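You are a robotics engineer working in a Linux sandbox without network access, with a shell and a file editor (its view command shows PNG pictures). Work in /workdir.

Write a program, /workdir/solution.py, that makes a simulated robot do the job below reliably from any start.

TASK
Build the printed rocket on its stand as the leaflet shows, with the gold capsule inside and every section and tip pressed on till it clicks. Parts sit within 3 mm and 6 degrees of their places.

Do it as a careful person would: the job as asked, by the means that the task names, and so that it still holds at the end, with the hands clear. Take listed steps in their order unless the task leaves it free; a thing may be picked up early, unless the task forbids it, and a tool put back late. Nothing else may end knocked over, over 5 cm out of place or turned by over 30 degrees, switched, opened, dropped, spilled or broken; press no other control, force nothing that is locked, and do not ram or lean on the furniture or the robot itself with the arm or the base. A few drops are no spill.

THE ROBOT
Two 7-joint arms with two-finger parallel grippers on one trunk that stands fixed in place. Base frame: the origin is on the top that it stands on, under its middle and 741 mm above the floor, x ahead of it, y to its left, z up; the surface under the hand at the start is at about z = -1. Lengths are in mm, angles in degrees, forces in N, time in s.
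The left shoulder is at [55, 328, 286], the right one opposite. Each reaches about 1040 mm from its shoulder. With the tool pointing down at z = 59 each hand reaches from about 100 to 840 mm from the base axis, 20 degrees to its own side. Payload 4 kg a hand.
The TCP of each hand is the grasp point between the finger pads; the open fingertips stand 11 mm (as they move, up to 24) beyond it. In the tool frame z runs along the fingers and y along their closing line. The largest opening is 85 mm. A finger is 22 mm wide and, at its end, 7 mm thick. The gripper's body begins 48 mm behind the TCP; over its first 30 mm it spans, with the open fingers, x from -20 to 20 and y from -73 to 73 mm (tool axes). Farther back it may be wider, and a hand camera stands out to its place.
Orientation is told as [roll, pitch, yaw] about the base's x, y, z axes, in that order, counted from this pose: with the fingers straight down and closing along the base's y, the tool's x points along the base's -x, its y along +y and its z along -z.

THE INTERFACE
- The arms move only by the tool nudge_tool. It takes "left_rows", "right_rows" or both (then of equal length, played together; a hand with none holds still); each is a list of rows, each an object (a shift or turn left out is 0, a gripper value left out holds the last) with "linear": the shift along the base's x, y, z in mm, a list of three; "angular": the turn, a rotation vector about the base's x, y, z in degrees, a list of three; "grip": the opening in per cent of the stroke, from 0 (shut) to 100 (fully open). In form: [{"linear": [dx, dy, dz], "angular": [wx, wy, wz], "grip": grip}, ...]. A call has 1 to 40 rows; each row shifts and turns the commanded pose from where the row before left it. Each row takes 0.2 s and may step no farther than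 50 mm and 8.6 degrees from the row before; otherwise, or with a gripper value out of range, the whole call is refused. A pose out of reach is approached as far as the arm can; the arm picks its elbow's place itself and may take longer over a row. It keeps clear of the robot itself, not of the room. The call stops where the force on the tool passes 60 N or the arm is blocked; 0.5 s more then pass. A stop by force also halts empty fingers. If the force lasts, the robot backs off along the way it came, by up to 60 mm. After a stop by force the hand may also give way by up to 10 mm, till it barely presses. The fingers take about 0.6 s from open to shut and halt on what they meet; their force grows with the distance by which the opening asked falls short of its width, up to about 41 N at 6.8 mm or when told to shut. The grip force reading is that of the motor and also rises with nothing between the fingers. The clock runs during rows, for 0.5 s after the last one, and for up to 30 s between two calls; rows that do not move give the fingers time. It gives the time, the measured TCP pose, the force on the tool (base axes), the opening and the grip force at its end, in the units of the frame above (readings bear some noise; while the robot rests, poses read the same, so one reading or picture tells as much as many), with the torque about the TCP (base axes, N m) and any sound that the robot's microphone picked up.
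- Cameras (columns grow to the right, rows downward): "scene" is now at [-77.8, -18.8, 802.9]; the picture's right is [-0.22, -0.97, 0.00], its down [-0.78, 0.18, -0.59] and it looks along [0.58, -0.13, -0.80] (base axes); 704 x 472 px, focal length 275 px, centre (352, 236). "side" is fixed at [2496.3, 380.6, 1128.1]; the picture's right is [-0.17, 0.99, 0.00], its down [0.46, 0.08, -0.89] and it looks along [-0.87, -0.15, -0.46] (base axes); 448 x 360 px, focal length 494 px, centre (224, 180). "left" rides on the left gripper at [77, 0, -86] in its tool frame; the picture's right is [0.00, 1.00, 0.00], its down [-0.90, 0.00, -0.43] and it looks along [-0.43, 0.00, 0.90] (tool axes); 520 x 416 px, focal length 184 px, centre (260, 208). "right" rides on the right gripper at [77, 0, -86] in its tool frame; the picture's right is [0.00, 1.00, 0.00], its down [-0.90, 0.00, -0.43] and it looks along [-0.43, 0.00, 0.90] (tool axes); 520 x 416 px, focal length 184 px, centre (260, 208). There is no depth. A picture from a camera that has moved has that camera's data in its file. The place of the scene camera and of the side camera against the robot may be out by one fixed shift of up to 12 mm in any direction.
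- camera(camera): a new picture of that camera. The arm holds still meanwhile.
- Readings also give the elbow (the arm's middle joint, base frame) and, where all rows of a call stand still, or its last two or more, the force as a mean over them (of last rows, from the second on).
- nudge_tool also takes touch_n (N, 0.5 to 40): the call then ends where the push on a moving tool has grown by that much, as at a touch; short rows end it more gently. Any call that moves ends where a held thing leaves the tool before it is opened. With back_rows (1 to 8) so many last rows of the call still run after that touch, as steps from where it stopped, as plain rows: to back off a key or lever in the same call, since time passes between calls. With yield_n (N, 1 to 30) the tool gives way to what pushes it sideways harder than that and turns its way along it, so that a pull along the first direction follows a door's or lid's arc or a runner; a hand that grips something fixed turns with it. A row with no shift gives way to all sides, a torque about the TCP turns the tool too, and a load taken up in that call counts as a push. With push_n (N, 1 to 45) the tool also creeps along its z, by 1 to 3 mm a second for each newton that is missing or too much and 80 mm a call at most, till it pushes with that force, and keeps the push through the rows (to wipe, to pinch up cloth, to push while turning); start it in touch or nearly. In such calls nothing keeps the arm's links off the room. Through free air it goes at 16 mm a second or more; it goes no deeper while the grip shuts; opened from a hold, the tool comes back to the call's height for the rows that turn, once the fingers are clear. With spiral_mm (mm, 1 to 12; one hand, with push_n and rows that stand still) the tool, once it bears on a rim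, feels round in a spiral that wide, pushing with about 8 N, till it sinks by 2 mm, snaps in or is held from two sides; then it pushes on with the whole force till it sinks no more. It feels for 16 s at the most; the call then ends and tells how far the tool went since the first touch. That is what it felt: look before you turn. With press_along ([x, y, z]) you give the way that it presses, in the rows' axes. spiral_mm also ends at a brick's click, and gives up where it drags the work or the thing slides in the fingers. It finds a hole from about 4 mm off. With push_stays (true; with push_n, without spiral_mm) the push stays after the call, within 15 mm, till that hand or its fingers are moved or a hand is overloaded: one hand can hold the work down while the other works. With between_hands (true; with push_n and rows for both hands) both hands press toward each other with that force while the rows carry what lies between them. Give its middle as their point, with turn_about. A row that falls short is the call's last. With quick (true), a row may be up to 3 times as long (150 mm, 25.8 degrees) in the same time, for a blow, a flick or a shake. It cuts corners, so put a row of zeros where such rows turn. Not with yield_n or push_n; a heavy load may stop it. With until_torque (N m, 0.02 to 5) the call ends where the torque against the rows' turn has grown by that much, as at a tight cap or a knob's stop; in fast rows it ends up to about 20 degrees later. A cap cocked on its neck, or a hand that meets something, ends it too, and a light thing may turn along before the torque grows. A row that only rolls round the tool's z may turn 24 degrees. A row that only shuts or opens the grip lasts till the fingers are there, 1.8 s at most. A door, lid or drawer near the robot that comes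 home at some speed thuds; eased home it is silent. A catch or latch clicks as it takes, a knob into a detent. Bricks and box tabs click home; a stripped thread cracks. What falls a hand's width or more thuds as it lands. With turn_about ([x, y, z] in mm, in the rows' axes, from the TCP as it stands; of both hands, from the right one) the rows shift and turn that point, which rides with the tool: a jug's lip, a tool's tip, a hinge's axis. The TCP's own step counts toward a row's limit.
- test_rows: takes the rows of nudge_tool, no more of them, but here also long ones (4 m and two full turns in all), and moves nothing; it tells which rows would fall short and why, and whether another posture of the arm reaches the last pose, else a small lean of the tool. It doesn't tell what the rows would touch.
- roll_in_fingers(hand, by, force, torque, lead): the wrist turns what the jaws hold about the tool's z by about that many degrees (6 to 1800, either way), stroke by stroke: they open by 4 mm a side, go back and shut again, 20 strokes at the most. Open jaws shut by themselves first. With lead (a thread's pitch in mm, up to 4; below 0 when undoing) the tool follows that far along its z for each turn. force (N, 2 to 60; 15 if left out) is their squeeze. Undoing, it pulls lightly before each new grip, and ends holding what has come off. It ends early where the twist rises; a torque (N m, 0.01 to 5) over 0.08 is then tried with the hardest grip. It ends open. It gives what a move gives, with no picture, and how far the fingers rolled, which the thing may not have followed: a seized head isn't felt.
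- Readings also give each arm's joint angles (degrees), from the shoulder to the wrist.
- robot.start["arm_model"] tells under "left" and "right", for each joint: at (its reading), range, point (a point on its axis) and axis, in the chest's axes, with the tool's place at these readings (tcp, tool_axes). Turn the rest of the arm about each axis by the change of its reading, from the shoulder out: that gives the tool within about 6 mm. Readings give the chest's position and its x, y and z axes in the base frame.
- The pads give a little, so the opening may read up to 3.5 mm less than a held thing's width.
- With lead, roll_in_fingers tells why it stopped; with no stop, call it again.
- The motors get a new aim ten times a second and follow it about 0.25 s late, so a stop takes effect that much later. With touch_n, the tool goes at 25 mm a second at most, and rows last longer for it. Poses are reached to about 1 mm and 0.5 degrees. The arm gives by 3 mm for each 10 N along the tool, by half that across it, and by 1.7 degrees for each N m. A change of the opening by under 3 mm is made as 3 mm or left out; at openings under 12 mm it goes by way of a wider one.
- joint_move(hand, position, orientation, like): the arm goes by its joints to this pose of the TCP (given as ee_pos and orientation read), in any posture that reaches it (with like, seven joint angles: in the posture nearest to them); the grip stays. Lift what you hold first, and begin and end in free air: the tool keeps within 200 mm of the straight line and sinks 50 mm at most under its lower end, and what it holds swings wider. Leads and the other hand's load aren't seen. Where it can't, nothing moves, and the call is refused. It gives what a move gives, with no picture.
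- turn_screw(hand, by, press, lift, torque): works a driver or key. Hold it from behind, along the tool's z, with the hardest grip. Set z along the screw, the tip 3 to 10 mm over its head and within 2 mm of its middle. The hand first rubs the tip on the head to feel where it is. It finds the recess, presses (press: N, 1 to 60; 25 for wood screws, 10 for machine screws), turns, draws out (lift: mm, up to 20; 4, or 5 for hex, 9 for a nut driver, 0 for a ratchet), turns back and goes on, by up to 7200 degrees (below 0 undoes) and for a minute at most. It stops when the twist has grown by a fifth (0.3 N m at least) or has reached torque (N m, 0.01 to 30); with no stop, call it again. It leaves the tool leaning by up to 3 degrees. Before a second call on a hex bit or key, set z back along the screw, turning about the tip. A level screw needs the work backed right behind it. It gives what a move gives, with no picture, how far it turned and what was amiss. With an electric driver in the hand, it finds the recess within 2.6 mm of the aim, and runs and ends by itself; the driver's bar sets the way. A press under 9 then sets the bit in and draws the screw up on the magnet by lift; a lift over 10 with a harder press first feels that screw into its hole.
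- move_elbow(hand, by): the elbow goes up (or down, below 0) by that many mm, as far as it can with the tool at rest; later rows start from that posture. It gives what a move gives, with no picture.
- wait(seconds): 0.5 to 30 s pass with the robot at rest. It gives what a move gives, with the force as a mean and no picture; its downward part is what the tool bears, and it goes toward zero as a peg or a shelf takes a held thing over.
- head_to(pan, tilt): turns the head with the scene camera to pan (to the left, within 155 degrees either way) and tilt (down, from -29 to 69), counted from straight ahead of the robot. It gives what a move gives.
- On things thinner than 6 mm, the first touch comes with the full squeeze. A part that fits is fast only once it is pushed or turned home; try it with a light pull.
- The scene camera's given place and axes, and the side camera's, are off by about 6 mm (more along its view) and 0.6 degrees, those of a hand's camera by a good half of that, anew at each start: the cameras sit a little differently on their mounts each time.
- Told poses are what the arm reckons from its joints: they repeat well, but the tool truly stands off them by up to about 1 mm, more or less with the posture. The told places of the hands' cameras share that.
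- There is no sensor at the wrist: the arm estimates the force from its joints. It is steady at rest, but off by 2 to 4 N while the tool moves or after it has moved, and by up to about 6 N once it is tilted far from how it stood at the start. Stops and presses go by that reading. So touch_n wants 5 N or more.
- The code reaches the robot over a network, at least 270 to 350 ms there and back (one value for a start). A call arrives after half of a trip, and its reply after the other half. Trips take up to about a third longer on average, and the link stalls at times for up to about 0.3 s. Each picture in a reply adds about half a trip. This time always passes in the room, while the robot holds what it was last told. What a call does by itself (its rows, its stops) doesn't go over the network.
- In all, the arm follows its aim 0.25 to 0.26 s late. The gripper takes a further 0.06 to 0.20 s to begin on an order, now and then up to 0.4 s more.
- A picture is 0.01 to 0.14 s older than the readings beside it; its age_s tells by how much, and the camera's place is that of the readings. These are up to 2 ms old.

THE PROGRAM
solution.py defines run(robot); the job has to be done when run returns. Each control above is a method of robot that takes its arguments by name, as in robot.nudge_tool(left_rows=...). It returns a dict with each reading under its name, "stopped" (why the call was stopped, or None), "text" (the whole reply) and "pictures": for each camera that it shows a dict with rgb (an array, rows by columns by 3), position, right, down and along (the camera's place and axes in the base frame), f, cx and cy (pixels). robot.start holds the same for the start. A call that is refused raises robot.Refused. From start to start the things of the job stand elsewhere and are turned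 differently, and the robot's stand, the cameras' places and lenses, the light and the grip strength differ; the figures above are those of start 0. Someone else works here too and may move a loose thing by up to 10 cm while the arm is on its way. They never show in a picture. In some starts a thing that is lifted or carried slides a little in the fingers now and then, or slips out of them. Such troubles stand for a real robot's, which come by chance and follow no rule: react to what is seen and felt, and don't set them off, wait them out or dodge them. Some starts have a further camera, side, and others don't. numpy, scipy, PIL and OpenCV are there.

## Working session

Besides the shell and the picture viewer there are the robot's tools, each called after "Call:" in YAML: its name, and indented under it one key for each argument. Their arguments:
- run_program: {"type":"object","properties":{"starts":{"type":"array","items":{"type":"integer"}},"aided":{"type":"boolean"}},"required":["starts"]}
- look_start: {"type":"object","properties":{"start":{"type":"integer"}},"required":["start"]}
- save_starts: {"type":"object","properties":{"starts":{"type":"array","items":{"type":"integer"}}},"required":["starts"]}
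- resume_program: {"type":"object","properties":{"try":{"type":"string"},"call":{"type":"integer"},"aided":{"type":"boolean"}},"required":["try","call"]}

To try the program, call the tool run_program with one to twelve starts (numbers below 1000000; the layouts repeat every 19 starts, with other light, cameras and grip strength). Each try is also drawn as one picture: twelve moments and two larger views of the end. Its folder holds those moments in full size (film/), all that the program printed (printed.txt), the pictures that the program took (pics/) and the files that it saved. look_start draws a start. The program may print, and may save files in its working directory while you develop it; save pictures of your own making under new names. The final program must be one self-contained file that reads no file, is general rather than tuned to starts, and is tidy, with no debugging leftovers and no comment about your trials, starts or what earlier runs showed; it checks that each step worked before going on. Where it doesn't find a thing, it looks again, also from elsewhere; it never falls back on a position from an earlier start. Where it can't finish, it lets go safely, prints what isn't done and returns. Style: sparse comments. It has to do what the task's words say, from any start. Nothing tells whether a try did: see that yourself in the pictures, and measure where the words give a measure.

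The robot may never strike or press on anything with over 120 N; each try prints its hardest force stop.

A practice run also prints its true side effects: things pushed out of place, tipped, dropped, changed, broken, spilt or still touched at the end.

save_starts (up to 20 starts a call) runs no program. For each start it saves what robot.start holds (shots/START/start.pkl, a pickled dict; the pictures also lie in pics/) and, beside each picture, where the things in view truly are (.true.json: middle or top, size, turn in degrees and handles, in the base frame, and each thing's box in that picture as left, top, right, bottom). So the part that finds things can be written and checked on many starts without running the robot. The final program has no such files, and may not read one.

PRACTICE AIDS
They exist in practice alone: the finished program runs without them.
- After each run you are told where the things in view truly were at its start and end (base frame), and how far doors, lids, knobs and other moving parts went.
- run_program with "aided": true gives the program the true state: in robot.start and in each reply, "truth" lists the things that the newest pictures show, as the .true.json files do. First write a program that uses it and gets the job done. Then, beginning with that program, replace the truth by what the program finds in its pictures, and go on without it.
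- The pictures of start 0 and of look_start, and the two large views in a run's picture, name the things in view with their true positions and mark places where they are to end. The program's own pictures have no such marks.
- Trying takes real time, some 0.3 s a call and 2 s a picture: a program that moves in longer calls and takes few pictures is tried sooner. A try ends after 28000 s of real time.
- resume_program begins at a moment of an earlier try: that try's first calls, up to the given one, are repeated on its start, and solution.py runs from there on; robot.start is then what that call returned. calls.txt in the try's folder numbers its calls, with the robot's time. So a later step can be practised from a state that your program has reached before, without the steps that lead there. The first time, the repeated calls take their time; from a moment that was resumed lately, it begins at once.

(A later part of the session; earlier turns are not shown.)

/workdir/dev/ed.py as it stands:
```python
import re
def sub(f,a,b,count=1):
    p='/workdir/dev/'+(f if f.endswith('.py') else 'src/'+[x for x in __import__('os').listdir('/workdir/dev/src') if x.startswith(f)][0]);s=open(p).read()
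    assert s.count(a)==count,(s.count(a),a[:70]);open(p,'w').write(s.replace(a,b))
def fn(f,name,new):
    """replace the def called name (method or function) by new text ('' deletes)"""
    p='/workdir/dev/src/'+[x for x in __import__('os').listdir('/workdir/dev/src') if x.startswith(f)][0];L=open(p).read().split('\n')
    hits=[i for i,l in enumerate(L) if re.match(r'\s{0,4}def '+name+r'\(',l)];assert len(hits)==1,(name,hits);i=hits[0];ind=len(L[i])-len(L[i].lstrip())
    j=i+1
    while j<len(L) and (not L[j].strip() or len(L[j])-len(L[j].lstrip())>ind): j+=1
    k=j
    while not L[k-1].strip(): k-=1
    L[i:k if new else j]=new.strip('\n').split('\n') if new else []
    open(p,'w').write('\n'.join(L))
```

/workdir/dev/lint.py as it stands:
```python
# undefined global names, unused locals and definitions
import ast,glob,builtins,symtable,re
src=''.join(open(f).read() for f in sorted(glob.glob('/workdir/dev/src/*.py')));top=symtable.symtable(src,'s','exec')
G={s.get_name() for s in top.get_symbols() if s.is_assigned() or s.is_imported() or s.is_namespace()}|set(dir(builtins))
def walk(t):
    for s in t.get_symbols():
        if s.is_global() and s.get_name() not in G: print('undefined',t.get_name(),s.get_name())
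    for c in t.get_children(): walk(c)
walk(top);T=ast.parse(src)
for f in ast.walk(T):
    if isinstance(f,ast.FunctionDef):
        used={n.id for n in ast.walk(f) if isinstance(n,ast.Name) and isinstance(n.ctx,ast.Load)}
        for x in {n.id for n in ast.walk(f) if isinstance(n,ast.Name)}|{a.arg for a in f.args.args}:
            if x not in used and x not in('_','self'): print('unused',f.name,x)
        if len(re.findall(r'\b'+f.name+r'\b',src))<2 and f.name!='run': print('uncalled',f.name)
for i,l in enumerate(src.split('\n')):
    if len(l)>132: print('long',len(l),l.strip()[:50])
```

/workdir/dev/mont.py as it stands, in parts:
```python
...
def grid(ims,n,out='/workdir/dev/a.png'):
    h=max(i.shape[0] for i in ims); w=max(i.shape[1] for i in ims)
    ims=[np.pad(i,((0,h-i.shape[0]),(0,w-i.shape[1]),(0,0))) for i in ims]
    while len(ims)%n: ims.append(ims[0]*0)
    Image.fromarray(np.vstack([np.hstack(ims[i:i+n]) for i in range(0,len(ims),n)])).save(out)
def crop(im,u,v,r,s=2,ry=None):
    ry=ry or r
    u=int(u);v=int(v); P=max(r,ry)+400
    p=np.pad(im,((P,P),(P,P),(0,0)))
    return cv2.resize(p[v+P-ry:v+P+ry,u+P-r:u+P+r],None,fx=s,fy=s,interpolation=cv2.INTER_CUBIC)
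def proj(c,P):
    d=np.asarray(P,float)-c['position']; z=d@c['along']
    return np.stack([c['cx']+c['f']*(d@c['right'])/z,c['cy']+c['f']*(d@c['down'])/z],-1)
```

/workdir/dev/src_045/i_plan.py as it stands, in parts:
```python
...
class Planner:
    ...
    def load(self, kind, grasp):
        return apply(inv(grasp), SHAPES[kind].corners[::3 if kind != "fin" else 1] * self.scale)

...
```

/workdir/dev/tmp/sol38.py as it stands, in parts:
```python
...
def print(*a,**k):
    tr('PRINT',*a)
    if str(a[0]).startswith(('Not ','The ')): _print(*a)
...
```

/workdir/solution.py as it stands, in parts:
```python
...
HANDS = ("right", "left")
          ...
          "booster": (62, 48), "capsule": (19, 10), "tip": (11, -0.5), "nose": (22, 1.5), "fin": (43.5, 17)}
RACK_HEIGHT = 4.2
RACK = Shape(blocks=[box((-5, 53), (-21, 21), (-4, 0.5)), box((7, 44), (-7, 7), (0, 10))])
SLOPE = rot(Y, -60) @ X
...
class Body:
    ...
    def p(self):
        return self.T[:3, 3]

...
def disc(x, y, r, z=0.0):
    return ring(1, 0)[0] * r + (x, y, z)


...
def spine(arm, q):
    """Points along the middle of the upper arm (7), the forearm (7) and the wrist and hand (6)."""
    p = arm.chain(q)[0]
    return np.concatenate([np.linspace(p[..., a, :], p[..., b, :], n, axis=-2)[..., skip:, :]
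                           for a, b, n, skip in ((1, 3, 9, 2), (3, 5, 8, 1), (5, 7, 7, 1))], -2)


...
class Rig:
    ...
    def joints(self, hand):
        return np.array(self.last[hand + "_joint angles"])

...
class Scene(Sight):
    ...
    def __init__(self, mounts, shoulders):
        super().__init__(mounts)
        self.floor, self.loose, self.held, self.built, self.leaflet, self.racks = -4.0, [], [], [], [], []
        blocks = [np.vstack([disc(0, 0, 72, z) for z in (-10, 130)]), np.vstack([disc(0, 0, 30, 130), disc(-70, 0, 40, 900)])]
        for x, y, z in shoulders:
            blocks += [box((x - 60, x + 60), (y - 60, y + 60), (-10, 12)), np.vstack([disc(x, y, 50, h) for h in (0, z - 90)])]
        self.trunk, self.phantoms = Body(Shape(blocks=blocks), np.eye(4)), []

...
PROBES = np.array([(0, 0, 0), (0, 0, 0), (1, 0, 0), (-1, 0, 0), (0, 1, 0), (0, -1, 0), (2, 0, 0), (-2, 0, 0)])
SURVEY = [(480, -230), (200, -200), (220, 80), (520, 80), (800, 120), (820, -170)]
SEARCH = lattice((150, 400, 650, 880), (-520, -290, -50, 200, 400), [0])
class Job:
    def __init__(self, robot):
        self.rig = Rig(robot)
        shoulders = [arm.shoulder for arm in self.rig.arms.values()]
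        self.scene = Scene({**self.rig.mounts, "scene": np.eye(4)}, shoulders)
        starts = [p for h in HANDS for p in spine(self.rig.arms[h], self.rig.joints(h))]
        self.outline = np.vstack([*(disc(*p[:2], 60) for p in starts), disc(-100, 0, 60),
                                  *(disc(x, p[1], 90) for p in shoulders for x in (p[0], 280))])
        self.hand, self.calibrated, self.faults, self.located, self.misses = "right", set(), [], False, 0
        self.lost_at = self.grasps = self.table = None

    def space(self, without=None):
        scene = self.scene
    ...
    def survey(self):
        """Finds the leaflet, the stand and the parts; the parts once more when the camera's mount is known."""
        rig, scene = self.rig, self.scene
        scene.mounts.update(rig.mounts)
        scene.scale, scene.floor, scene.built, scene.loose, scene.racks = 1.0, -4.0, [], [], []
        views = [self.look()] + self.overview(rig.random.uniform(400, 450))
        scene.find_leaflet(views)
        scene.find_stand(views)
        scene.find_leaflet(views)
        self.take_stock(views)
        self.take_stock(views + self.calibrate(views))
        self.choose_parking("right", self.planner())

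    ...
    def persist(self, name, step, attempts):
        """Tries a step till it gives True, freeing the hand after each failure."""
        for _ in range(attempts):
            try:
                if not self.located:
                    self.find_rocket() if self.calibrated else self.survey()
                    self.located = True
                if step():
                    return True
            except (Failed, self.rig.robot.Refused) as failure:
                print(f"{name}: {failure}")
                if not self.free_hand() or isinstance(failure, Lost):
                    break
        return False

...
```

```bash
cd /workdir/dev; export OMP_NUM_THREADS=1; cat > e.py <<'EOF'
from ed import *
sub('j_','except (Failed, self.rig.robot.Refused) as failure:','except self.failures as failure:',2)
sub('j_','''        self.lost_at = self.grasps = self.table = None
''','''        self.lost_at = self.grasps = self.table = None
        self.failures = Failed, robot.Refused, ValueError, ArithmeticError
''')
sub('j_','''        scene.mounts.update(rig.mounts)
        scene.scale, scene.floor, scene.built, scene.loose, scene.racks = 1.0, -4.0, [], [], []
''','''        scene.mounts.update(rig.mounts)
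        scene.scale, scene.floor, scene.built, scene.loose, scene.racks = 1.0, NOMINAL_TABLE, [], [], []
''')
sub('h_','self.racks = -4.0, [], [], [], [], []','self.racks = NOMINAL_TABLE, [], [], [], [], []')
sub('c_','RACK_HEIGHT = 4.2\n','NOMINAL_TABLE = -4.0\nRACK_HEIGHT = 4.2\n')
sub('j_','SURVEY = [','# Places spread over the table for the hand cameras to look at.\nSURVEY = [')
sub('j_','''        starts = [p for h in HANDS for p in spine(self.rig.arms[h], self.rig.joints(h))]
        self.outline = np.vstack([*(disc(*p[:2], 60) for p in starts)''','''        arms = [p for h in HANDS for p in spine(self.rig.arms[h], self.rig.joints(h))]
        self.outline = np.vstack([*(disc(*p[:2], 60) for p in arms)''')
EOF
python3 e.py; python3 lint.py; cat src/*.py > ../solution.py; cd ..; python3 -c "import solution"; grep -nE "truth|pickle|open\(|debug|TODO|trace\(|import os|time\." solution.py; grep -n "#" solution.py | cut -c1-140; awk 'length>130' solution.py | wc -l; wc solution.py; md5sum solution.py; cp -r dev/src dev/src_046
```

```text
91:# ---------------------------------------------------------------- shapes
223:# Per part: the top of the flank that can be held, and how much of that flank has to stay free to seat it.
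254:# ---------------------------------------------------------------- fitting shapes to pictures
481:# ---------------------------------------------------------------- kinematics
553:# ---------------------------------------------------------------- free space
621:# ---------------------------------------------------------------- moving the robot
892:# ---------------------------------------------------------------- what stands where
1167:        # A poor view that does not speak against a well-known pose leaves it as it is.
1226:# ---------------------------------------------------------------- planning grasps
1370:# ---------------------------------------------------------------- the job
1373:# How a part goes onto its base, and the force with which the fingers that hold it push it down.
1389:# Places spread over the table for the hand cameras to look at.
1454:    # ------------------------------------------------------------ looking round
1624:    # ------------------------------------------------------------ picking and setting down
1762:            # A lying tip is stood up on the rim of its base, from where it rights itself.
1816:    # ------------------------------------------------------------ assembling
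0
  2051  13564 109267 solution.py
1ef2489eedf10063ebdaf826e5e0c1ee  solution.py
```

Call:
run_program:
  starts: [200,201,202,203,204,205,206,207,208,209]

```text
start 200: the program ran to its end; ended at 1036 s after 498 calls; force stops 0; side effects: none; picture: runs/046_start200/film.png
truly, at the start (base frame, mm): rocket stand middle [457.0, -220.0, 20.0], turned -120.0 degrees; tail section middle [571.0, 29.0, 30.0], turned 23.0 degrees; fin middle [115.0, -174.0, 27.0], turned -23.0 degrees; fin middle [129.0, -141.0, 27.0], turned -23.0 degrees; fin middle [143.0, -108.0, 27.0], turned -23.0 degrees; fin middle [157.0, -76.0, 27.0], turned -23.0 degrees; capsule middle [531.0, -29.0, 12.0], turned -120.0 degrees; booster middle [747.0, 58.0, 36.0], turned -111.0 degrees; booster middle [396.0, -40.0, 36.0], turned -9.0 degrees; collar middle [312.0, -271.0, 11.0], turned -4.0 degrees; tank section middle [459.0, 30.0, 23.0], turned -113.0 degrees; band middle [335.0, -38.0, 11.0], turned -152.0 degrees; cabin section middle [833.0, -80.0, 17.0], turned 54.0 degrees; nose cone middle [687.0, -30.0, 21.0], turned 165.0 degrees; booster tip middle [290.0, -200.0, 9.0], turned 178.0 degrees; booster tip middle [207.0, 80.0, 9.0], turned 151.0 degrees
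truly, at the end (base frame, mm): rocket stand middle [457.0, -220.0, 20.0], turned -120.0 degrees; tail section middle [458.0, -220.0, 53.0], turned -29.0 degrees; fin middle [439.0, -254.0, 52.0], turned -119.0 degrees; fin middle [476.0, -186.0, 52.0], turned 61.0 degrees; fin middle [423.0, -201.0, 52.0], turned 151.0 degrees; fin middle [491.0, -239.0, 52.0], turned -29.0 degrees; booster middle [468.0, -259.0, 59.0], turned -155.0 degrees; booster middle [446.0, -180.0, 59.0], turned 67.0 degrees; collar middle [458.0, -220.0, 87.0], turned 12.0 degrees; tank section middle [458.0, -220.0, 113.0], turned -127.0 degrees; band middle [458.0, -220.0, 139.0], turned 149.0 degrees; cabin section middle [458.0, -220.0, 160.0], turned -65.0 degrees; nose cone middle [458.0, -220.0, 200.0], turned 31.0 degrees; booster tip middle [446.0, -180.0, 103.0], turned 65.0 degrees; booster tip middle [468.0, -259.0, 103.0], turned -93.0 degrees; leaflet middle [440.0, 233.0, 135.0], turned -1.0 degrees
cabin: the fingers did not close on the cabin as planned
The rocket is built.

start 201: the program ran to its end; ended at 994 s after 508 calls; force stops 0; side effects: none; picture: runs/046_start201/film.png
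truly, at the start (base frame, mm): rocket stand middle [582.0, -20.0, 13.0], turned -71.0 degrees; tail section middle [217.0, -191.0, 23.0], turned 174.0 degrees; fin middle [295.0, -66.0, 20.0], turned -8.0 degrees; fin middle [301.0, -26.0, 20.0], turned -8.0 degrees; fin middle [306.0, 13.0, 20.0], turned -8.0 degrees; fin middle [312.0, 52.0, 20.0], turned -8.0 degrees; capsule middle [757.0, -287.0, 6.0], turned 19.0 degrees; booster middle [765.0, -143.0, 28.0], turned -141.0 degrees; booster middle [837.0, -145.0, 28.0], turned 34.0 degrees; collar middle [338.0, -265.0, 5.0], turned 152.0 degrees; tank section middle [496.0, -191.0, 16.0], turned -130.0 degrees; band middle [700.0, -100.0, 5.0], turned 94.0 degrees; cabin section middle [581.0, -199.0, 11.0], turned 121.0 degrees; nose cone middle [746.0, 11.0, 15.0], turned -175.0 degrees; booster tip middle [129.0, 21.0, 4.0], turned 116.0 degrees; booster tip middle [375.0, 80.0, 4.0], turned -121.0 degrees
truly, at the end (base frame, mm): rocket stand middle [582.0, -19.0, 13.0], turned -71.0 degrees; tail section middle [582.0, -19.0, 45.0], turned 109.0 degrees; fin middle [571.0, 15.0, 43.0], turned 109.0 degrees; fin middle [548.0, -30.0, 43.0], turned -161.0 degrees; fin middle [616.0, -7.0, 43.0], turned 19.0 degrees; fin middle [594.0, -53.0, 43.0], turned -71.0 degrees; capsule middle [582.0, -19.0, 164.0], turned 52.0 degrees; booster middle [548.0, -3.0, 50.0], turned 178.0 degrees; booster middle [616.0, -36.0, 50.0], turned 143.0 degrees; collar middle [582.0, -19.0, 76.0], turned 171.0 degrees; tank section middle [582.0, -19.0, 100.0], turned -127.0 degrees; band middle [582.0, -19.0, 124.0], turned 127.0 degrees; cabin section middle [582.0, -19.0, 143.0], turned 154.0 degrees; nose cone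 middle [582.0, -19.0, 180.0], turned 154.0 degrees; booster tip middle [616.0, -36.0, 90.0], turned -120.0 degrees; booster tip middle [548.0, -3.0, 90.0], turned 150.0 degrees
The rocket is built.

start 202: the program ran to its end; ended at 998 s after 482 calls; force stops 0; side effects: none; picture: runs/046_start202/film.png
truly, at the start (base frame, mm): rocket stand middle [385.0, -104.0, 17.0], turned 80.0 degrees; tail section middle [63.0, 203.0, 27.0], turned -82.0 degrees; fin middle [239.0, -101.0, 24.0], turned -5.0 degrees; fin middle [242.0, -63.0, 24.0], turned -5.0 degrees; fin middle [245.0, -26.0, 24.0], turned -5.0 degrees; fin middle [248.0, 11.0, 24.0], turned -5.0 degrees; capsule middle [346.0, 22.0, 10.0], turned -132.0 degrees; booster middle [646.0, -112.0, 33.0], turned -51.0 degrees; booster middle [733.0, 27.0, 33.0], turned -36.0 degrees; collar middle [402.0, 21.0, 8.0], turned -168.0 degrees; tank section middle [285.0, -274.0, 20.0], turned -133.0 degrees; band middle [702.0, -273.0, 8.0], turned -134.0 degrees; cabin section middle [445.0, -254.0, 15.0], turned -101.0 degrees; nose cone middle [583.0, 32.0, 19.0], turned 69.0 degrees; booster tip middle [305.0, 68.0, 7.0], turned -82.0 degrees; booster tip middle [231.0, 72.0, 7.0], turned -160.0 degrees
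truly, at the end (base frame, mm): rocket stand middle [385.0, -104.0, 17.0], turned 80.0 degrees; tail section middle [385.0, -104.0, 50.0], turned -10.0 degrees; fin middle [379.0, -141.0, 49.0], turned -100.0 degrees; fin middle [422.0, -111.0, 49.0], turned -10.0 degrees; fin middle [392.0, -67.0, 49.0], turned 80.0 degrees; fin middle [348.0, -97.0, 49.0], turned 170.0 degrees; booster middle [409.0, -137.0, 56.0], turned 0.0 degrees; booster middle [363.0, -71.0, 56.0], turned -90.0 degrees; collar middle [385.0, -104.0, 83.0], turned -164.0 degrees; tank section middle [385.0, -104.0, 108.0], turned -38.0 degrees; band middle [385.0, -104.0, 134.0], turned -70.0 degrees; cabin section middle [385.0, -104.0, 154.0], turned -97.0 degrees; nose cone middle [385.0, -104.0, 193.0], turned 18.0 degrees; booster tip middle [363.0, -71.0, 98.0], turned 129.0 degrees; booster tip middle [409.0, -137.0, 99.0], turned -53.0 degrees; leaflet middle [496.0, 236.0, 126.0], turned 5.0 degrees
The rocket is built.

start 203: the program ran to its end; ended at 1787 s after 782 calls; force stops 0; side effects: none; picture: runs/046_start203/film.png
truly, at the start (base frame, mm): rocket stand middle [571.0, -224.0, 20.0], turned 29.0 degrees; tail section middle [369.0, -221.0, 31.0], turned -158.0 degrees; fin middle [271.0, -92.0, 27.0], turned -28.0 degrees; fin middle [288.0, -60.0, 27.0], turned -28.0 degrees; fin middle [306.0, -28.0, 27.0], turned -28.0 degrees; fin middle [323.0, 5.0, 27.0], turned -28.0 degrees; capsule middle [714.0, -144.0, 13.0], turned -95.0 degrees; booster middle [525.0, 75.0, 36.0], turned -105.0 degrees; booster middle [731.0, 17.0, 36.0], turned 112.0 degrees; collar middle [421.0, 22.0, 11.0], turned 138.0 degrees; tank section middle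 [953.0, -128.0, 23.0], turned 44.0 degrees; band middle [740.0, -49.0, 11.0], turned 166.0 degrees; cabin section middle [910.0, -20.0, 18.0], turned 176.0 degrees; nose cone middle [597.0, -83.0, 22.0], turned -24.0 degrees; booster tip middle [606.0, 13.0, 10.0], turned 94.0 degrees; booster tip middle [405.0, -82.0, 10.0], turned 132.0 degrees
truly, at the end (base frame, mm): rocket stand middle [571.0, -224.0, 20.0], turned 29.0 degrees; tail section middle [572.0, -224.0, 54.0], turned 119.0 degrees; fin middle [591.0, -258.0, 52.0], turned -61.0 degrees; fin middle [538.0, -243.0, 52.0], turned -151.0 degrees; fin middle [553.0, -190.0, 52.0], turned 119.0 degrees; fin middle [606.0, -205.0, 52.0], turned 29.0 degrees; capsule middle [572.0, -224.0, 183.0], turned -81.0 degrees; booster middle [582.0, -185.0, 60.0], turned -76.0 degrees; booster middle [560.0, -263.0, 60.0], turned 156.0 degrees; collar middle [572.0, -224.0, 87.0], turned 93.0 degrees; tank section middle [572.0, -224.0, 113.0], turned 88.0 degrees; band middle [572.0, -224.0, 140.0], turned 150.0 degrees; cabin section middle [572.0, -224.0, 160.0], turned 176.0 degrees; nose cone middle [572.0, -224.0, 200.0], turned 179.0 degrees; booster tip middle [561.0, -263.0, 103.0], turned -137.0 degrees; booster tip middle [582.0, -185.0, 103.0], turned -22.0 degrees
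fin: the fin does not go in
letting go: the fin cannot be put there as it is held
letting go: the fin cannot be put there as it is held
letting go: the fin cannot be put there as it is held
fin: it slipped out of the fingers
fin: no free way for the right arm
fin: it slipped out of the fingers
tip: it slipped out of the fingers
The rocket is built.

start 204: the program ran to its end; ended at 1094 s after 534 calls; force stops 0; side effects: none; picture: runs/046_start204/film.png
truly, at the start (base frame, mm): rocket stand middle [370.0, -250.0, 14.0], turned 45.0 degrees; tail section middle [125.0, -85.0, 24.0], turned 173.0 degrees; fin middle [217.0, -104.0, 21.0], turned -11.0 degrees; fin middle [224.0, -65.0, 21.0], turned -11.0 degrees; fin middle [232.0, -27.0, 21.0], turned -11.0 degrees; fin middle [239.0, 12.0, 21.0], turned -11.0 degrees; capsule middle [600.0, -194.0, 7.0], turned 105.0 degrees; booster middle [724.0, -105.0, 30.0], turned -16.0 degrees; booster middle [561.0, 22.0, 30.0], turned -125.0 degrees; collar middle [505.0, -244.0, 6.0], turned -38.0 degrees; tank section middle [622.0, -306.0, 17.0], turned 39.0 degrees; band middle [413.0, 26.0, 6.0], turned -79.0 degrees; cabin section middle [643.0, -1.0, 12.0], turned -143.0 degrees; nose cone middle [498.0, -83.0, 16.0], turned -105.0 degrees; booster tip middle [307.0, 35.0, 5.0], turned 97.0 degrees; fin holder middle [227.0, -46.0, 3.0], turned -11.0 degrees
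truly, at the end (base frame, mm): rocket stand middle [371.0, -251.0, 14.0], turned 45.0 degrees; tail section middle [370.0, -251.0, 46.0], turned 135.0 degrees; fin middle [396.0, -225.0, 44.0], turned 45.0 degrees; fin middle [345.0, -276.0, 44.0], turned -135.0 degrees; fin middle [396.0, -277.0, 44.0], turned -45.0 degrees; fin middle [345.0, -224.0, 44.0], turned 135.0 degrees; booster middle [371.0, -289.0, 51.0], turned 13.0 degrees; booster middle [370.0, -212.0, 51.0], turned 160.0 degrees; collar middle [370.0, -251.0, 77.0], turned -54.0 degrees; tank section middle [370.0, -251.0, 102.0], turned 9.0 degrees; band middle [370.0, -251.0, 126.0], turned -123.0 degrees; cabin section middle [370.0, -251.0, 146.0], turned -158.0 degrees; nose cone middle [370.0, -251.0, 183.0], turned -15.0 degrees; booster tip middle [370.0, -212.0, 92.0], turned 48.0 degrees; booster tip middle [371.0, -289.0, 92.0], turned 94.0 degrees; leaflet middle [547.0, 204.0, 127.0], turned 4.0 degrees
The rocket is built.

start 205: the program ran to its end; ended at 1097 s after 541 calls; force stops 0; side effects: none; picture: runs/046_start205/film.png
truly, at the start (base frame, mm): rocket stand middle [244.0, 83.0, 13.0], turned -116.0 degrees; tail section middle [443.0, 204.0, 23.0], turned -166.0 degrees; fin middle [298.0, 297.0, 20.0], turned -96.0 degrees; fin middle [335.0, 293.0, 20.0], turned -96.0 degrees; fin middle [371.0, 290.0, 20.0], turned -96.0 degrees; fin middle [408.0, 286.0, 20.0], turned -96.0 degrees; capsule middle [344.0, -119.0, 5.0], turned 10.0 degrees; booster middle [429.0, -171.0, 29.0], turned -48.0 degrees; booster middle [203.0, -130.0, 29.0], turned -148.0 degrees; collar middle [290.0, 214.0, 4.0], turned -174.0 degrees; tank section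 middle [131.0, -169.0, 16.0], turned -22.0 degrees; band middle [123.0, -57.0, 4.0], turned 43.0 degrees; cabin section middle [358.0, -218.0, 10.0], turned 136.0 degrees; nose cone middle [378.0, 22.0, 14.0], turned -128.0 degrees; booster tip middle [185.0, 392.0, 2.0], turned -16.0 degrees; booster tip middle [406.0, 393.0, 2.0], turned 69.0 degrees
truly, at the end (base frame, mm): rocket stand middle [244.0, 84.0, 13.0], turned -116.0 degrees; tail section middle [244.0, 84.0, 47.0], turned -116.0 degrees; fin middle [209.0, 101.0, 45.0], turned 154.0 degrees; fin middle [279.0, 67.0, 45.0], turned -26.0 degrees; fin middle [227.0, 49.0, 45.0], turned -116.0 degrees; fin middle [262.0, 119.0, 45.0], turned 64.0 degrees; capsule middle [245.0, 84.0, 176.0], turned 58.0 degrees; booster middle [258.0, 45.0, 52.0], turned 0.0 degrees; booster middle [231.0, 122.0, 52.0], turned -100.0 degrees; collar middle [244.0, 84.0, 80.0], turned -156.0 degrees; tank section middle [244.0, 84.0, 107.0], turned 27.0 degrees; band middle [244.0, 84.0, 133.0], turned 92.0 degrees; cabin section middle [244.0, 84.0, 154.0], turned -176.0 degrees; nose cone middle [244.0, 84.0, 193.0], turned -131.0 degrees; booster tip middle [258.0, 45.0, 96.0], turned -39.0 degrees; booster tip middle [230.0, 123.0, 96.0], turned 75.0 degrees
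The rocket is built.

start 206: the program ran to its end; ended at 1057 s after 535 calls; force stops 0; side effects: none; picture: runs/046_start206/film.png
truly, at the start (base frame, mm): rocket stand middle [252.0, -253.0, 9.0], turned -108.0 degrees; tail section middle [319.0, -43.0, 19.0], turned -11.0 degrees; fin middle [226.0, 55.0, 16.0], turned -66.0 degrees; fin middle [263.0, 71.0, 16.0], turned -66.0 degrees; fin middle [300.0, 88.0, 16.0], turned -66.0 degrees; fin middle [338.0, 104.0, 16.0], turned -66.0 degrees; capsule middle [235.0, -56.0, 2.0], turned 99.0 degrees; booster middle [451.0, -357.0, 25.0], turned 155.0 degrees; booster middle [331.0, -499.0, 25.0], turned -1.0 degrees; collar middle [375.0, 198.0, 1.0], turned -8.0 degrees; tank section middle [383.0, -282.0, 12.0], turned 179.0 degrees; band middle [341.0, -396.0, 1.0], turned -44.0 degrees; cabin section middle [434.0, -178.0, 7.0], turned 7.0 degrees; nose cone middle [151.0, -380.0, 11.0], turned -28.0 degrees; booster tip middle [433.0, 131.0, 0.0], turned 8.0 degrees; booster tip middle [385.0, -63.0, 0.0], turned 163.0 degrees
truly, at the end (base frame, mm): rocket stand middle [252.0, -254.0, 9.0], turned -108.0 degrees; tail section middle [252.0, -254.0, 41.0], turned -18.0 degrees; fin middle [217.0, -243.0, 39.0], turned 162.0 degrees; fin middle [240.0, -288.0, 39.0], turned -108.0 degrees; fin middle [263.0, -219.0, 39.0], turned 72.0 degrees; fin middle [286.0, -265.0, 39.0], turned -18.0 degrees; booster middle [234.0, -219.0, 46.0], turned 167.0 degrees; booster middle [269.0, -287.0, 46.0], turned -64.0 degrees; collar middle [252.0, -254.0, 72.0], turned -10.0 degrees; tank section middle [252.0, -254.0, 97.0], turned 131.0 degrees; band middle [252.0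, -254.0, 121.0], turned -18.0 degrees; cabin section middle [252.0, -254.0, 141.0], turned 19.0 degrees; nose cone middle [252.0, -254.0, 178.0], turned 30.0 degrees; booster tip middle [269.0, -287.0, 87.0], turned -45.0 degrees; booster tip middle [234.0, -219.0, 87.0], turned 52.0 degrees; fin holder middle [281.0, 80.0, -2.0], turned -66.0 degrees
The rocket is built.

start 207: the program ran to its end; ended at 1038 s after 518 calls; force stops 0; side effects: none; picture: runs/046_start207/film.png
truly, at the start (base frame, mm): rocket stand middle [461.0, -160.0, 17.0], turned 108.0 degrees; tail section middle [538.0, -23.0, 26.0], turned 58.0 degrees; fin middle [325.0, -33.0, 23.0], turned 2.0 degrees; fin middle [324.0, 7.0, 23.0], turned 2.0 degrees; fin middle [322.0, 47.0, 23.0], turned 2.0 degrees; fin middle [320.0, 88.0, 23.0], turned 2.0 degrees; capsule middle [612.0, 94.0, 11.0], turned 19.0 degrees; booster middle [674.0, -130.0, 31.0], turned -38.0 degrees; booster middle [616.0, -125.0, 31.0], turned -76.0 degrees; collar middle [666.0, 26.0, 9.0], turned 163.0 degrees; tank section middle [488.0, 96.0, 20.0], turned -133.0 degrees; band middle [852.0, -62.0, 9.0], turned -78.0 degrees; cabin section middle [775.0, 96.0, 15.0], turned 28.0 degrees; nose cone middle [929.0, -43.0, 18.0], turned 69.0 degrees; booster tip middle [441.0, -39.0, 8.0], turned 111.0 degrees; booster tip middle [252.0, 21.0, 8.0], turned -26.0 degrees
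truly, at the end (base frame, mm): rocket stand middle [461.0, -160.0, 17.0], turned 108.0 degrees; tail section middle [461.0, -160.0, 47.0], turned 18.0 degrees; fin middle [429.0, -170.0, 45.0], turned -162.0 degrees; fin middle [472.0, -192.0, 45.0], turned -72.0 degrees; fin middle [451.0, -127.0, 45.0], turned 108.0 degrees; fin middle [493.0, -149.0, 45.0], turned 18.0 degrees; booster middle [493.0, -176.0, 52.0], turned 114.0 degrees; booster middle [430.0, -144.0, 52.0], turned -120.0 degrees; collar middle [461.0, -160.0, 76.0], turned 151.0 degrees; tank section middle [461.0, -160.0, 99.0], turned -131.0 degrees; band middle [461.0, -160.0, 122.0], turned 44.0 degrees; cabin section middle [461.0, -160.0, 140.0], turned 121.0 degrees; nose cone middle [461.0, -160.0, 174.0], turned 162.0 degrees; booster tip middle [493.0, -176.0, 90.0], turned -120.0 degrees; booster tip middle [430.0, -144.0, 90.0], turned 96.0 degrees
The rocket is built.

start 208: the program ran to its end; ended at 888 s after 464 calls; force stops 0; side effects: none; picture: runs/046_start208/film.png
truly, at the start (base frame, mm): rocket stand middle [534.0, -17.0, 13.0], turned 93.0 degrees; tail section middle [521.0, -252.0, 23.0], turned 13.0 degrees; fin middle [243.0, -110.0, 19.0], turned -22.0 degrees; fin middle [257.0, -77.0, 19.0], turned -22.0 degrees; fin middle [271.0, -43.0, 19.0], turned -22.0 degrees; fin middle [285.0, -10.0, 19.0], turned -22.0 degrees; capsule middle [662.0, -132.0, 5.0], turned 105.0 degrees; booster middle [710.0, -291.0, 28.0], turned -114.0 degrees; booster middle [559.0, -160.0, 28.0], turned 81.0 degrees; collar middle [409.0, -129.0, 4.0], turned 136.0 degrees; tank section middle [818.0, -66.0, 16.0], turned -162.0 degrees;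 band middle [640.0, -216.0, 4.0], turned -94.0 degrees; cabin section middle [659.0, -44.0, 10.0], turned 21.0 degrees; nose cone middle [405.0, -37.0, 14.0], turned 161.0 degrees; booster tip middle [361.0, -250.0, 3.0], turned 28.0 degrees; booster tip middle [317.0, 55.0, 3.0], turned -135.0 degrees
truly, at the end (base frame, mm): rocket stand middle [535.0, -16.0, 13.0], turned 93.0 degrees; tail section middle [535.0, -16.0, 45.0], turned 93.0 degrees; fin middle [573.0, -15.0, 44.0], turned 3.0 degrees; fin middle [536.0, -54.0, 44.0], turned -87.0 degrees; fin middle [497.0, -18.0, 44.0], turned -177.0 degrees; fin middle [533.0, 21.0, 44.0], turned 93.0 degrees; capsule middle [535.0, -16.0, 171.0], turned 123.0 degrees; booster middle [564.0, -43.0, 51.0], turned -50.0 degrees; booster middle [506.0, 11.0, 51.0], turned 127.0 degrees; collar middle [535.0, -16.0, 78.0], turned 109.0 degrees; tank section middle [535.0, -16.0, 104.0], turned 155.0 degrees; band middle [535.0, -16.0, 129.0], turned -91.0 degrees; cabin section middle [535.0, -16.0, 149.0], turned 54.0 degrees; nose cone middle [535.0, -16.0, 188.0], turned -163.0 degrees; booster tip middle [506.0, 11.0, 93.0], turned 141.0 degrees; booster tip middle [564.0, -42.0, 94.0], turned -45.0 degrees
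The rocket is built.

start 209: the program ran to its end; ended at 1105 s after 528 calls; force stops 0; side effects: none; picture: runs/046_start209/film.png
truly, at the start (base frame, mm): rocket stand middle [695.0, 85.0, 19.0], turned 10.0 degrees; tail section middle [522.0, -209.0, 30.0], turned -65.0 degrees; fin middle [230.0, -78.0, 27.0], turned -16.0 degrees; fin middle [240.0, -41.0, 27.0], turned -16.0 degrees; fin middle [251.0, -3.0, 27.0], turned -16.0 degrees; fin middle [261.0, 34.0, 27.0], turned -16.0 degrees; capsule middle [674.0, -162.0, 12.0], turned 90.0 degrees; booster middle [626.0, -226.0, 36.0], turned 107.0 degrees; booster middle [781.0, -78.0, 36.0], turned 169.0 degrees; collar middle [351.0, 100.0, 10.0], turned -167.0 degrees; tank section middle [599.0, -101.0, 23.0], turned 53.0 degrees; band middle [849.0, 145.0, 10.0], turned 7.0 degrees; cabin section middle [947.0, 133.0, 17.0], turned -56.0 degrees; nose cone middle [530.0, 30.0, 21.0], turned 5.0 degrees; booster tip middle [477.0, -127.0, 9.0], turned 41.0 degrees; booster tip middle [379.0, -140.0, 9.0], turned -89.0 degrees
truly, at the end (base frame, mm): rocket stand middle [696.0, 85.0, 19.0], turned 10.0 degrees; tail section middle [696.0, 85.0, 54.0], turned -170.0 degrees; fin middle [657.0, 78.0, 52.0], turned -170.0 degrees; fin middle [703.0, 46.0, 52.0], turned -80.0 degrees; fin middle [690.0, 124.0, 52.0], turned 100.0 degrees; fin middle [735.0, 92.0, 52.0], turned 10.0 degrees; booster middle [720.0, 119.0, 60.0], turned 117.0 degrees; booster middle [672.0, 51.0, 60.0], turned -151.0 degrees; collar middle [696.0, 85.0, 88.0], turned 53.0 degrees; tank section middle [696.0, 85.0, 115.0], turned 63.0 degrees; band middle [696.0, 85.0, 141.0], turned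 32.0 degrees; cabin section middle [696.0, 85.0, 163.0], turned -15.0 degrees; nose cone middle [696.0, 85.0, 203.0], turned 85.0 degrees; booster tip middle [720.0, 119.0, 104.0], turned -152.0 degrees; booster tip middle [672.0, 51.0, 104.0], turned -150.0 degrees; leaflet middle [473.0, 279.0, 135.0], turned 3.0 degrees
The rocket is built.
```

```bash
cd /workdir; md5sum solution.py runs/046_start200/solution.py; ls runs/046_start200 ; ls runs/046_start200/pics | tail -22 | tr '\n' ' '; echo; tail -30 runs/046_start200/calls.txt | cut -c1-170; cat dev/mont.py
```

```text
1ef2489eedf10063ebdaf826e5e0c1ee  solution.py
1ef2489eedf10063ebdaf826e5e0c1ee  runs/046_start200/solution.py
calls.txt
film
film.png
pics
printed.txt
solution.py
495_right.json 495_right.png 497_right.json 497_right.png 504_right.json 504_right.png 511_left.json 511_left.png 513_left.json 513_left.png 516_left.json 516_left.png 520_left.json 520_left.png 522_left.json 522_left.png 538_left.json 538_left.png 542_left.json 542_left.png 546_left.json 546_left.png 
468 966.3 s joint_move
469 970.8 s joint_move
470 971.1 s camera
471 972.9 s nudge_tool
472 973.3 s camera
473 975.5 s nudge_tool
474 979.2 s nudge_tool
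475 980.8 s nudge_tool
476 982.5 s nudge_tool
477 984.1 s nudge_tool
478 986.0 s nudge_tool
479 987.8 s nudge_tool
480 989.7 s nudge_tool
481 991.4 s nudge_tool
482 992.8 s nudge_tool
483 994.9 s nudge_tool
484 996.4 s nudge_tool
485 1001.8 s joint_move
486 1004.5 s joint_move
487 1004.8 s camera
488 1006.8 s joint_move
489 1010.8 s joint_move
490 1014.7 s joint_move
491 1015.0 s camera
492 1020.5 s joint_move
493 1023.0 s joint_move
494 1024.3 s joint_move
495 1024.6 s camera
496 1031.6 s joint_move
497 1036.0 s joint_move
import pickle,numpy as np,cv2
from PIL import Image
def L(p): return pickle.load(open(p,'rb'))[0]
def grid(ims,n,out='/workdir/dev/a.png'):
    h=max(i.shape[0] for i in ims); w=max(i.shape[1] for i in ims)
    ims=[np.pad(i,((0,h-i.shape[0]),(0,w-i.shape[1]),(0,0))) for i in ims]
    while len(ims)%n: ims.append(ims[0]*0)
    Image.fromarray(np.vstack([np.hstack(ims[i:i+n]) for i in range(0,len(ims),n)])).save(out)
def crop(im,u,v,r,s=2,ry=None):
    ry=ry or r
    u=int(u);v=int(v); P=max(r,ry)+400
    p=np.pad(im,((P,P),(P,P),(0,0)))
    return cv2.resize(p[v+P-ry:v+P+ry,u+P-r:u+P+r],None,fx=s,fy=s,interpolation=cv2.INTER_CUBIC)
def proj(c,P):
    d=np.asarray(P,float)-c['position']; z=d@c['along']
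    return np.stack([c['cx']+c['f']*(d@c['right'])/z,c['cy']+c['f']*(d@c['down'])/z],-1)
```

View /workdir/runs/046_start203/film.png

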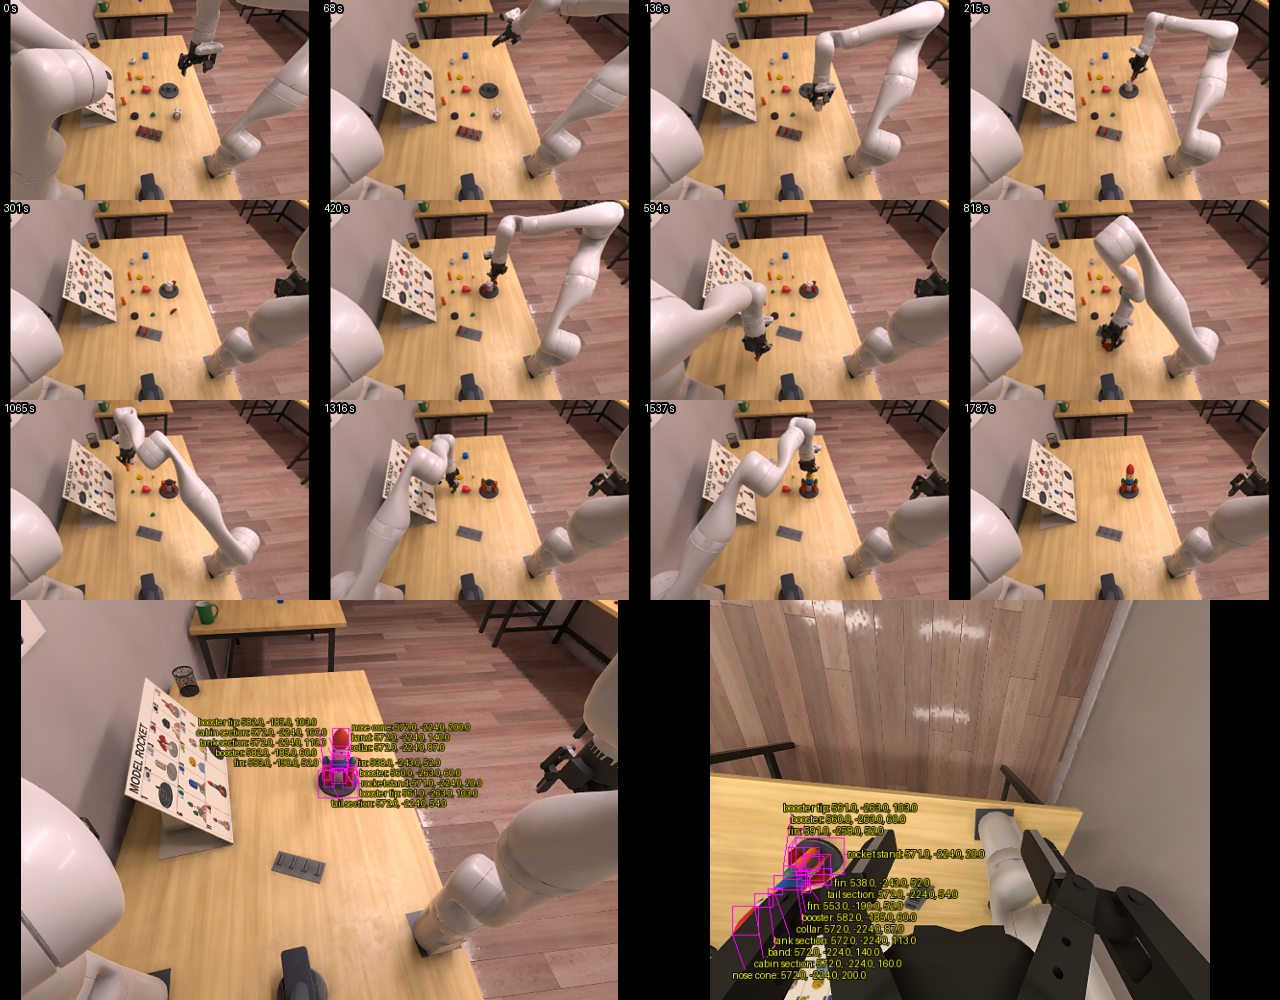

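```bash
cd /workdir/dev; cat > e.py <<'EOF'
import glob,json,numpy as np,cv2
from PIL import Image
from mont import *
C={200:(458,-220,160),201:(582,-19,143),202:(385,-104,154),203:(572,-224,160),204:(370,-251,146),205:(244,84,154),206:(252,-254,141),207:(461,-160,140),208:(535,-16,149),209:(696,85,163)}
ims=[]
for s,p in C.items():
    F=sorted(glob.glob(f'/workdir/runs/046_start{s}/pics/*.png'))
    for f,dz,half in ((F[-6],20,55),(F[-5],20,55),(F[-1],-40,130)):
        j=json.load(open(f[:-3]+'json'));c={k:np.array(v) for k,v in j.items()}
        if 'cx' not in c: print(j);raise SystemExit
        P=np.array(p)+(0,0,dz);uv=proj(c,P);r=int(half*c['f']/((P-c['position'])@c['along']))
        im=cv2.resize(crop(np.array(Image.open(f).convert('RGB')),*np.clip(uv,0,520),min(abs(r),200),1),(200,200),interpolation=cv2.INTER_CUBIC)
        cv2.putText(im,str(s),(3,14),0,.5,(0,255,255),1);ims.append(im)
grid(ims,6)
EOF
python3 e.py; cat ../runs/046_start20*/printed.txt | sort | uniq -c
```

```text
     10 The rocket is built.
      1 cabin: the fingers did not close on the cabin as planned
      2 fin: it slipped out of the fingers
      1 fin: no free way for the right arm
      1 fin: the fin does not go in
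      3 letting go: the fin cannot be put there as it is held
      1 tip: it slipped out of the fingers
```

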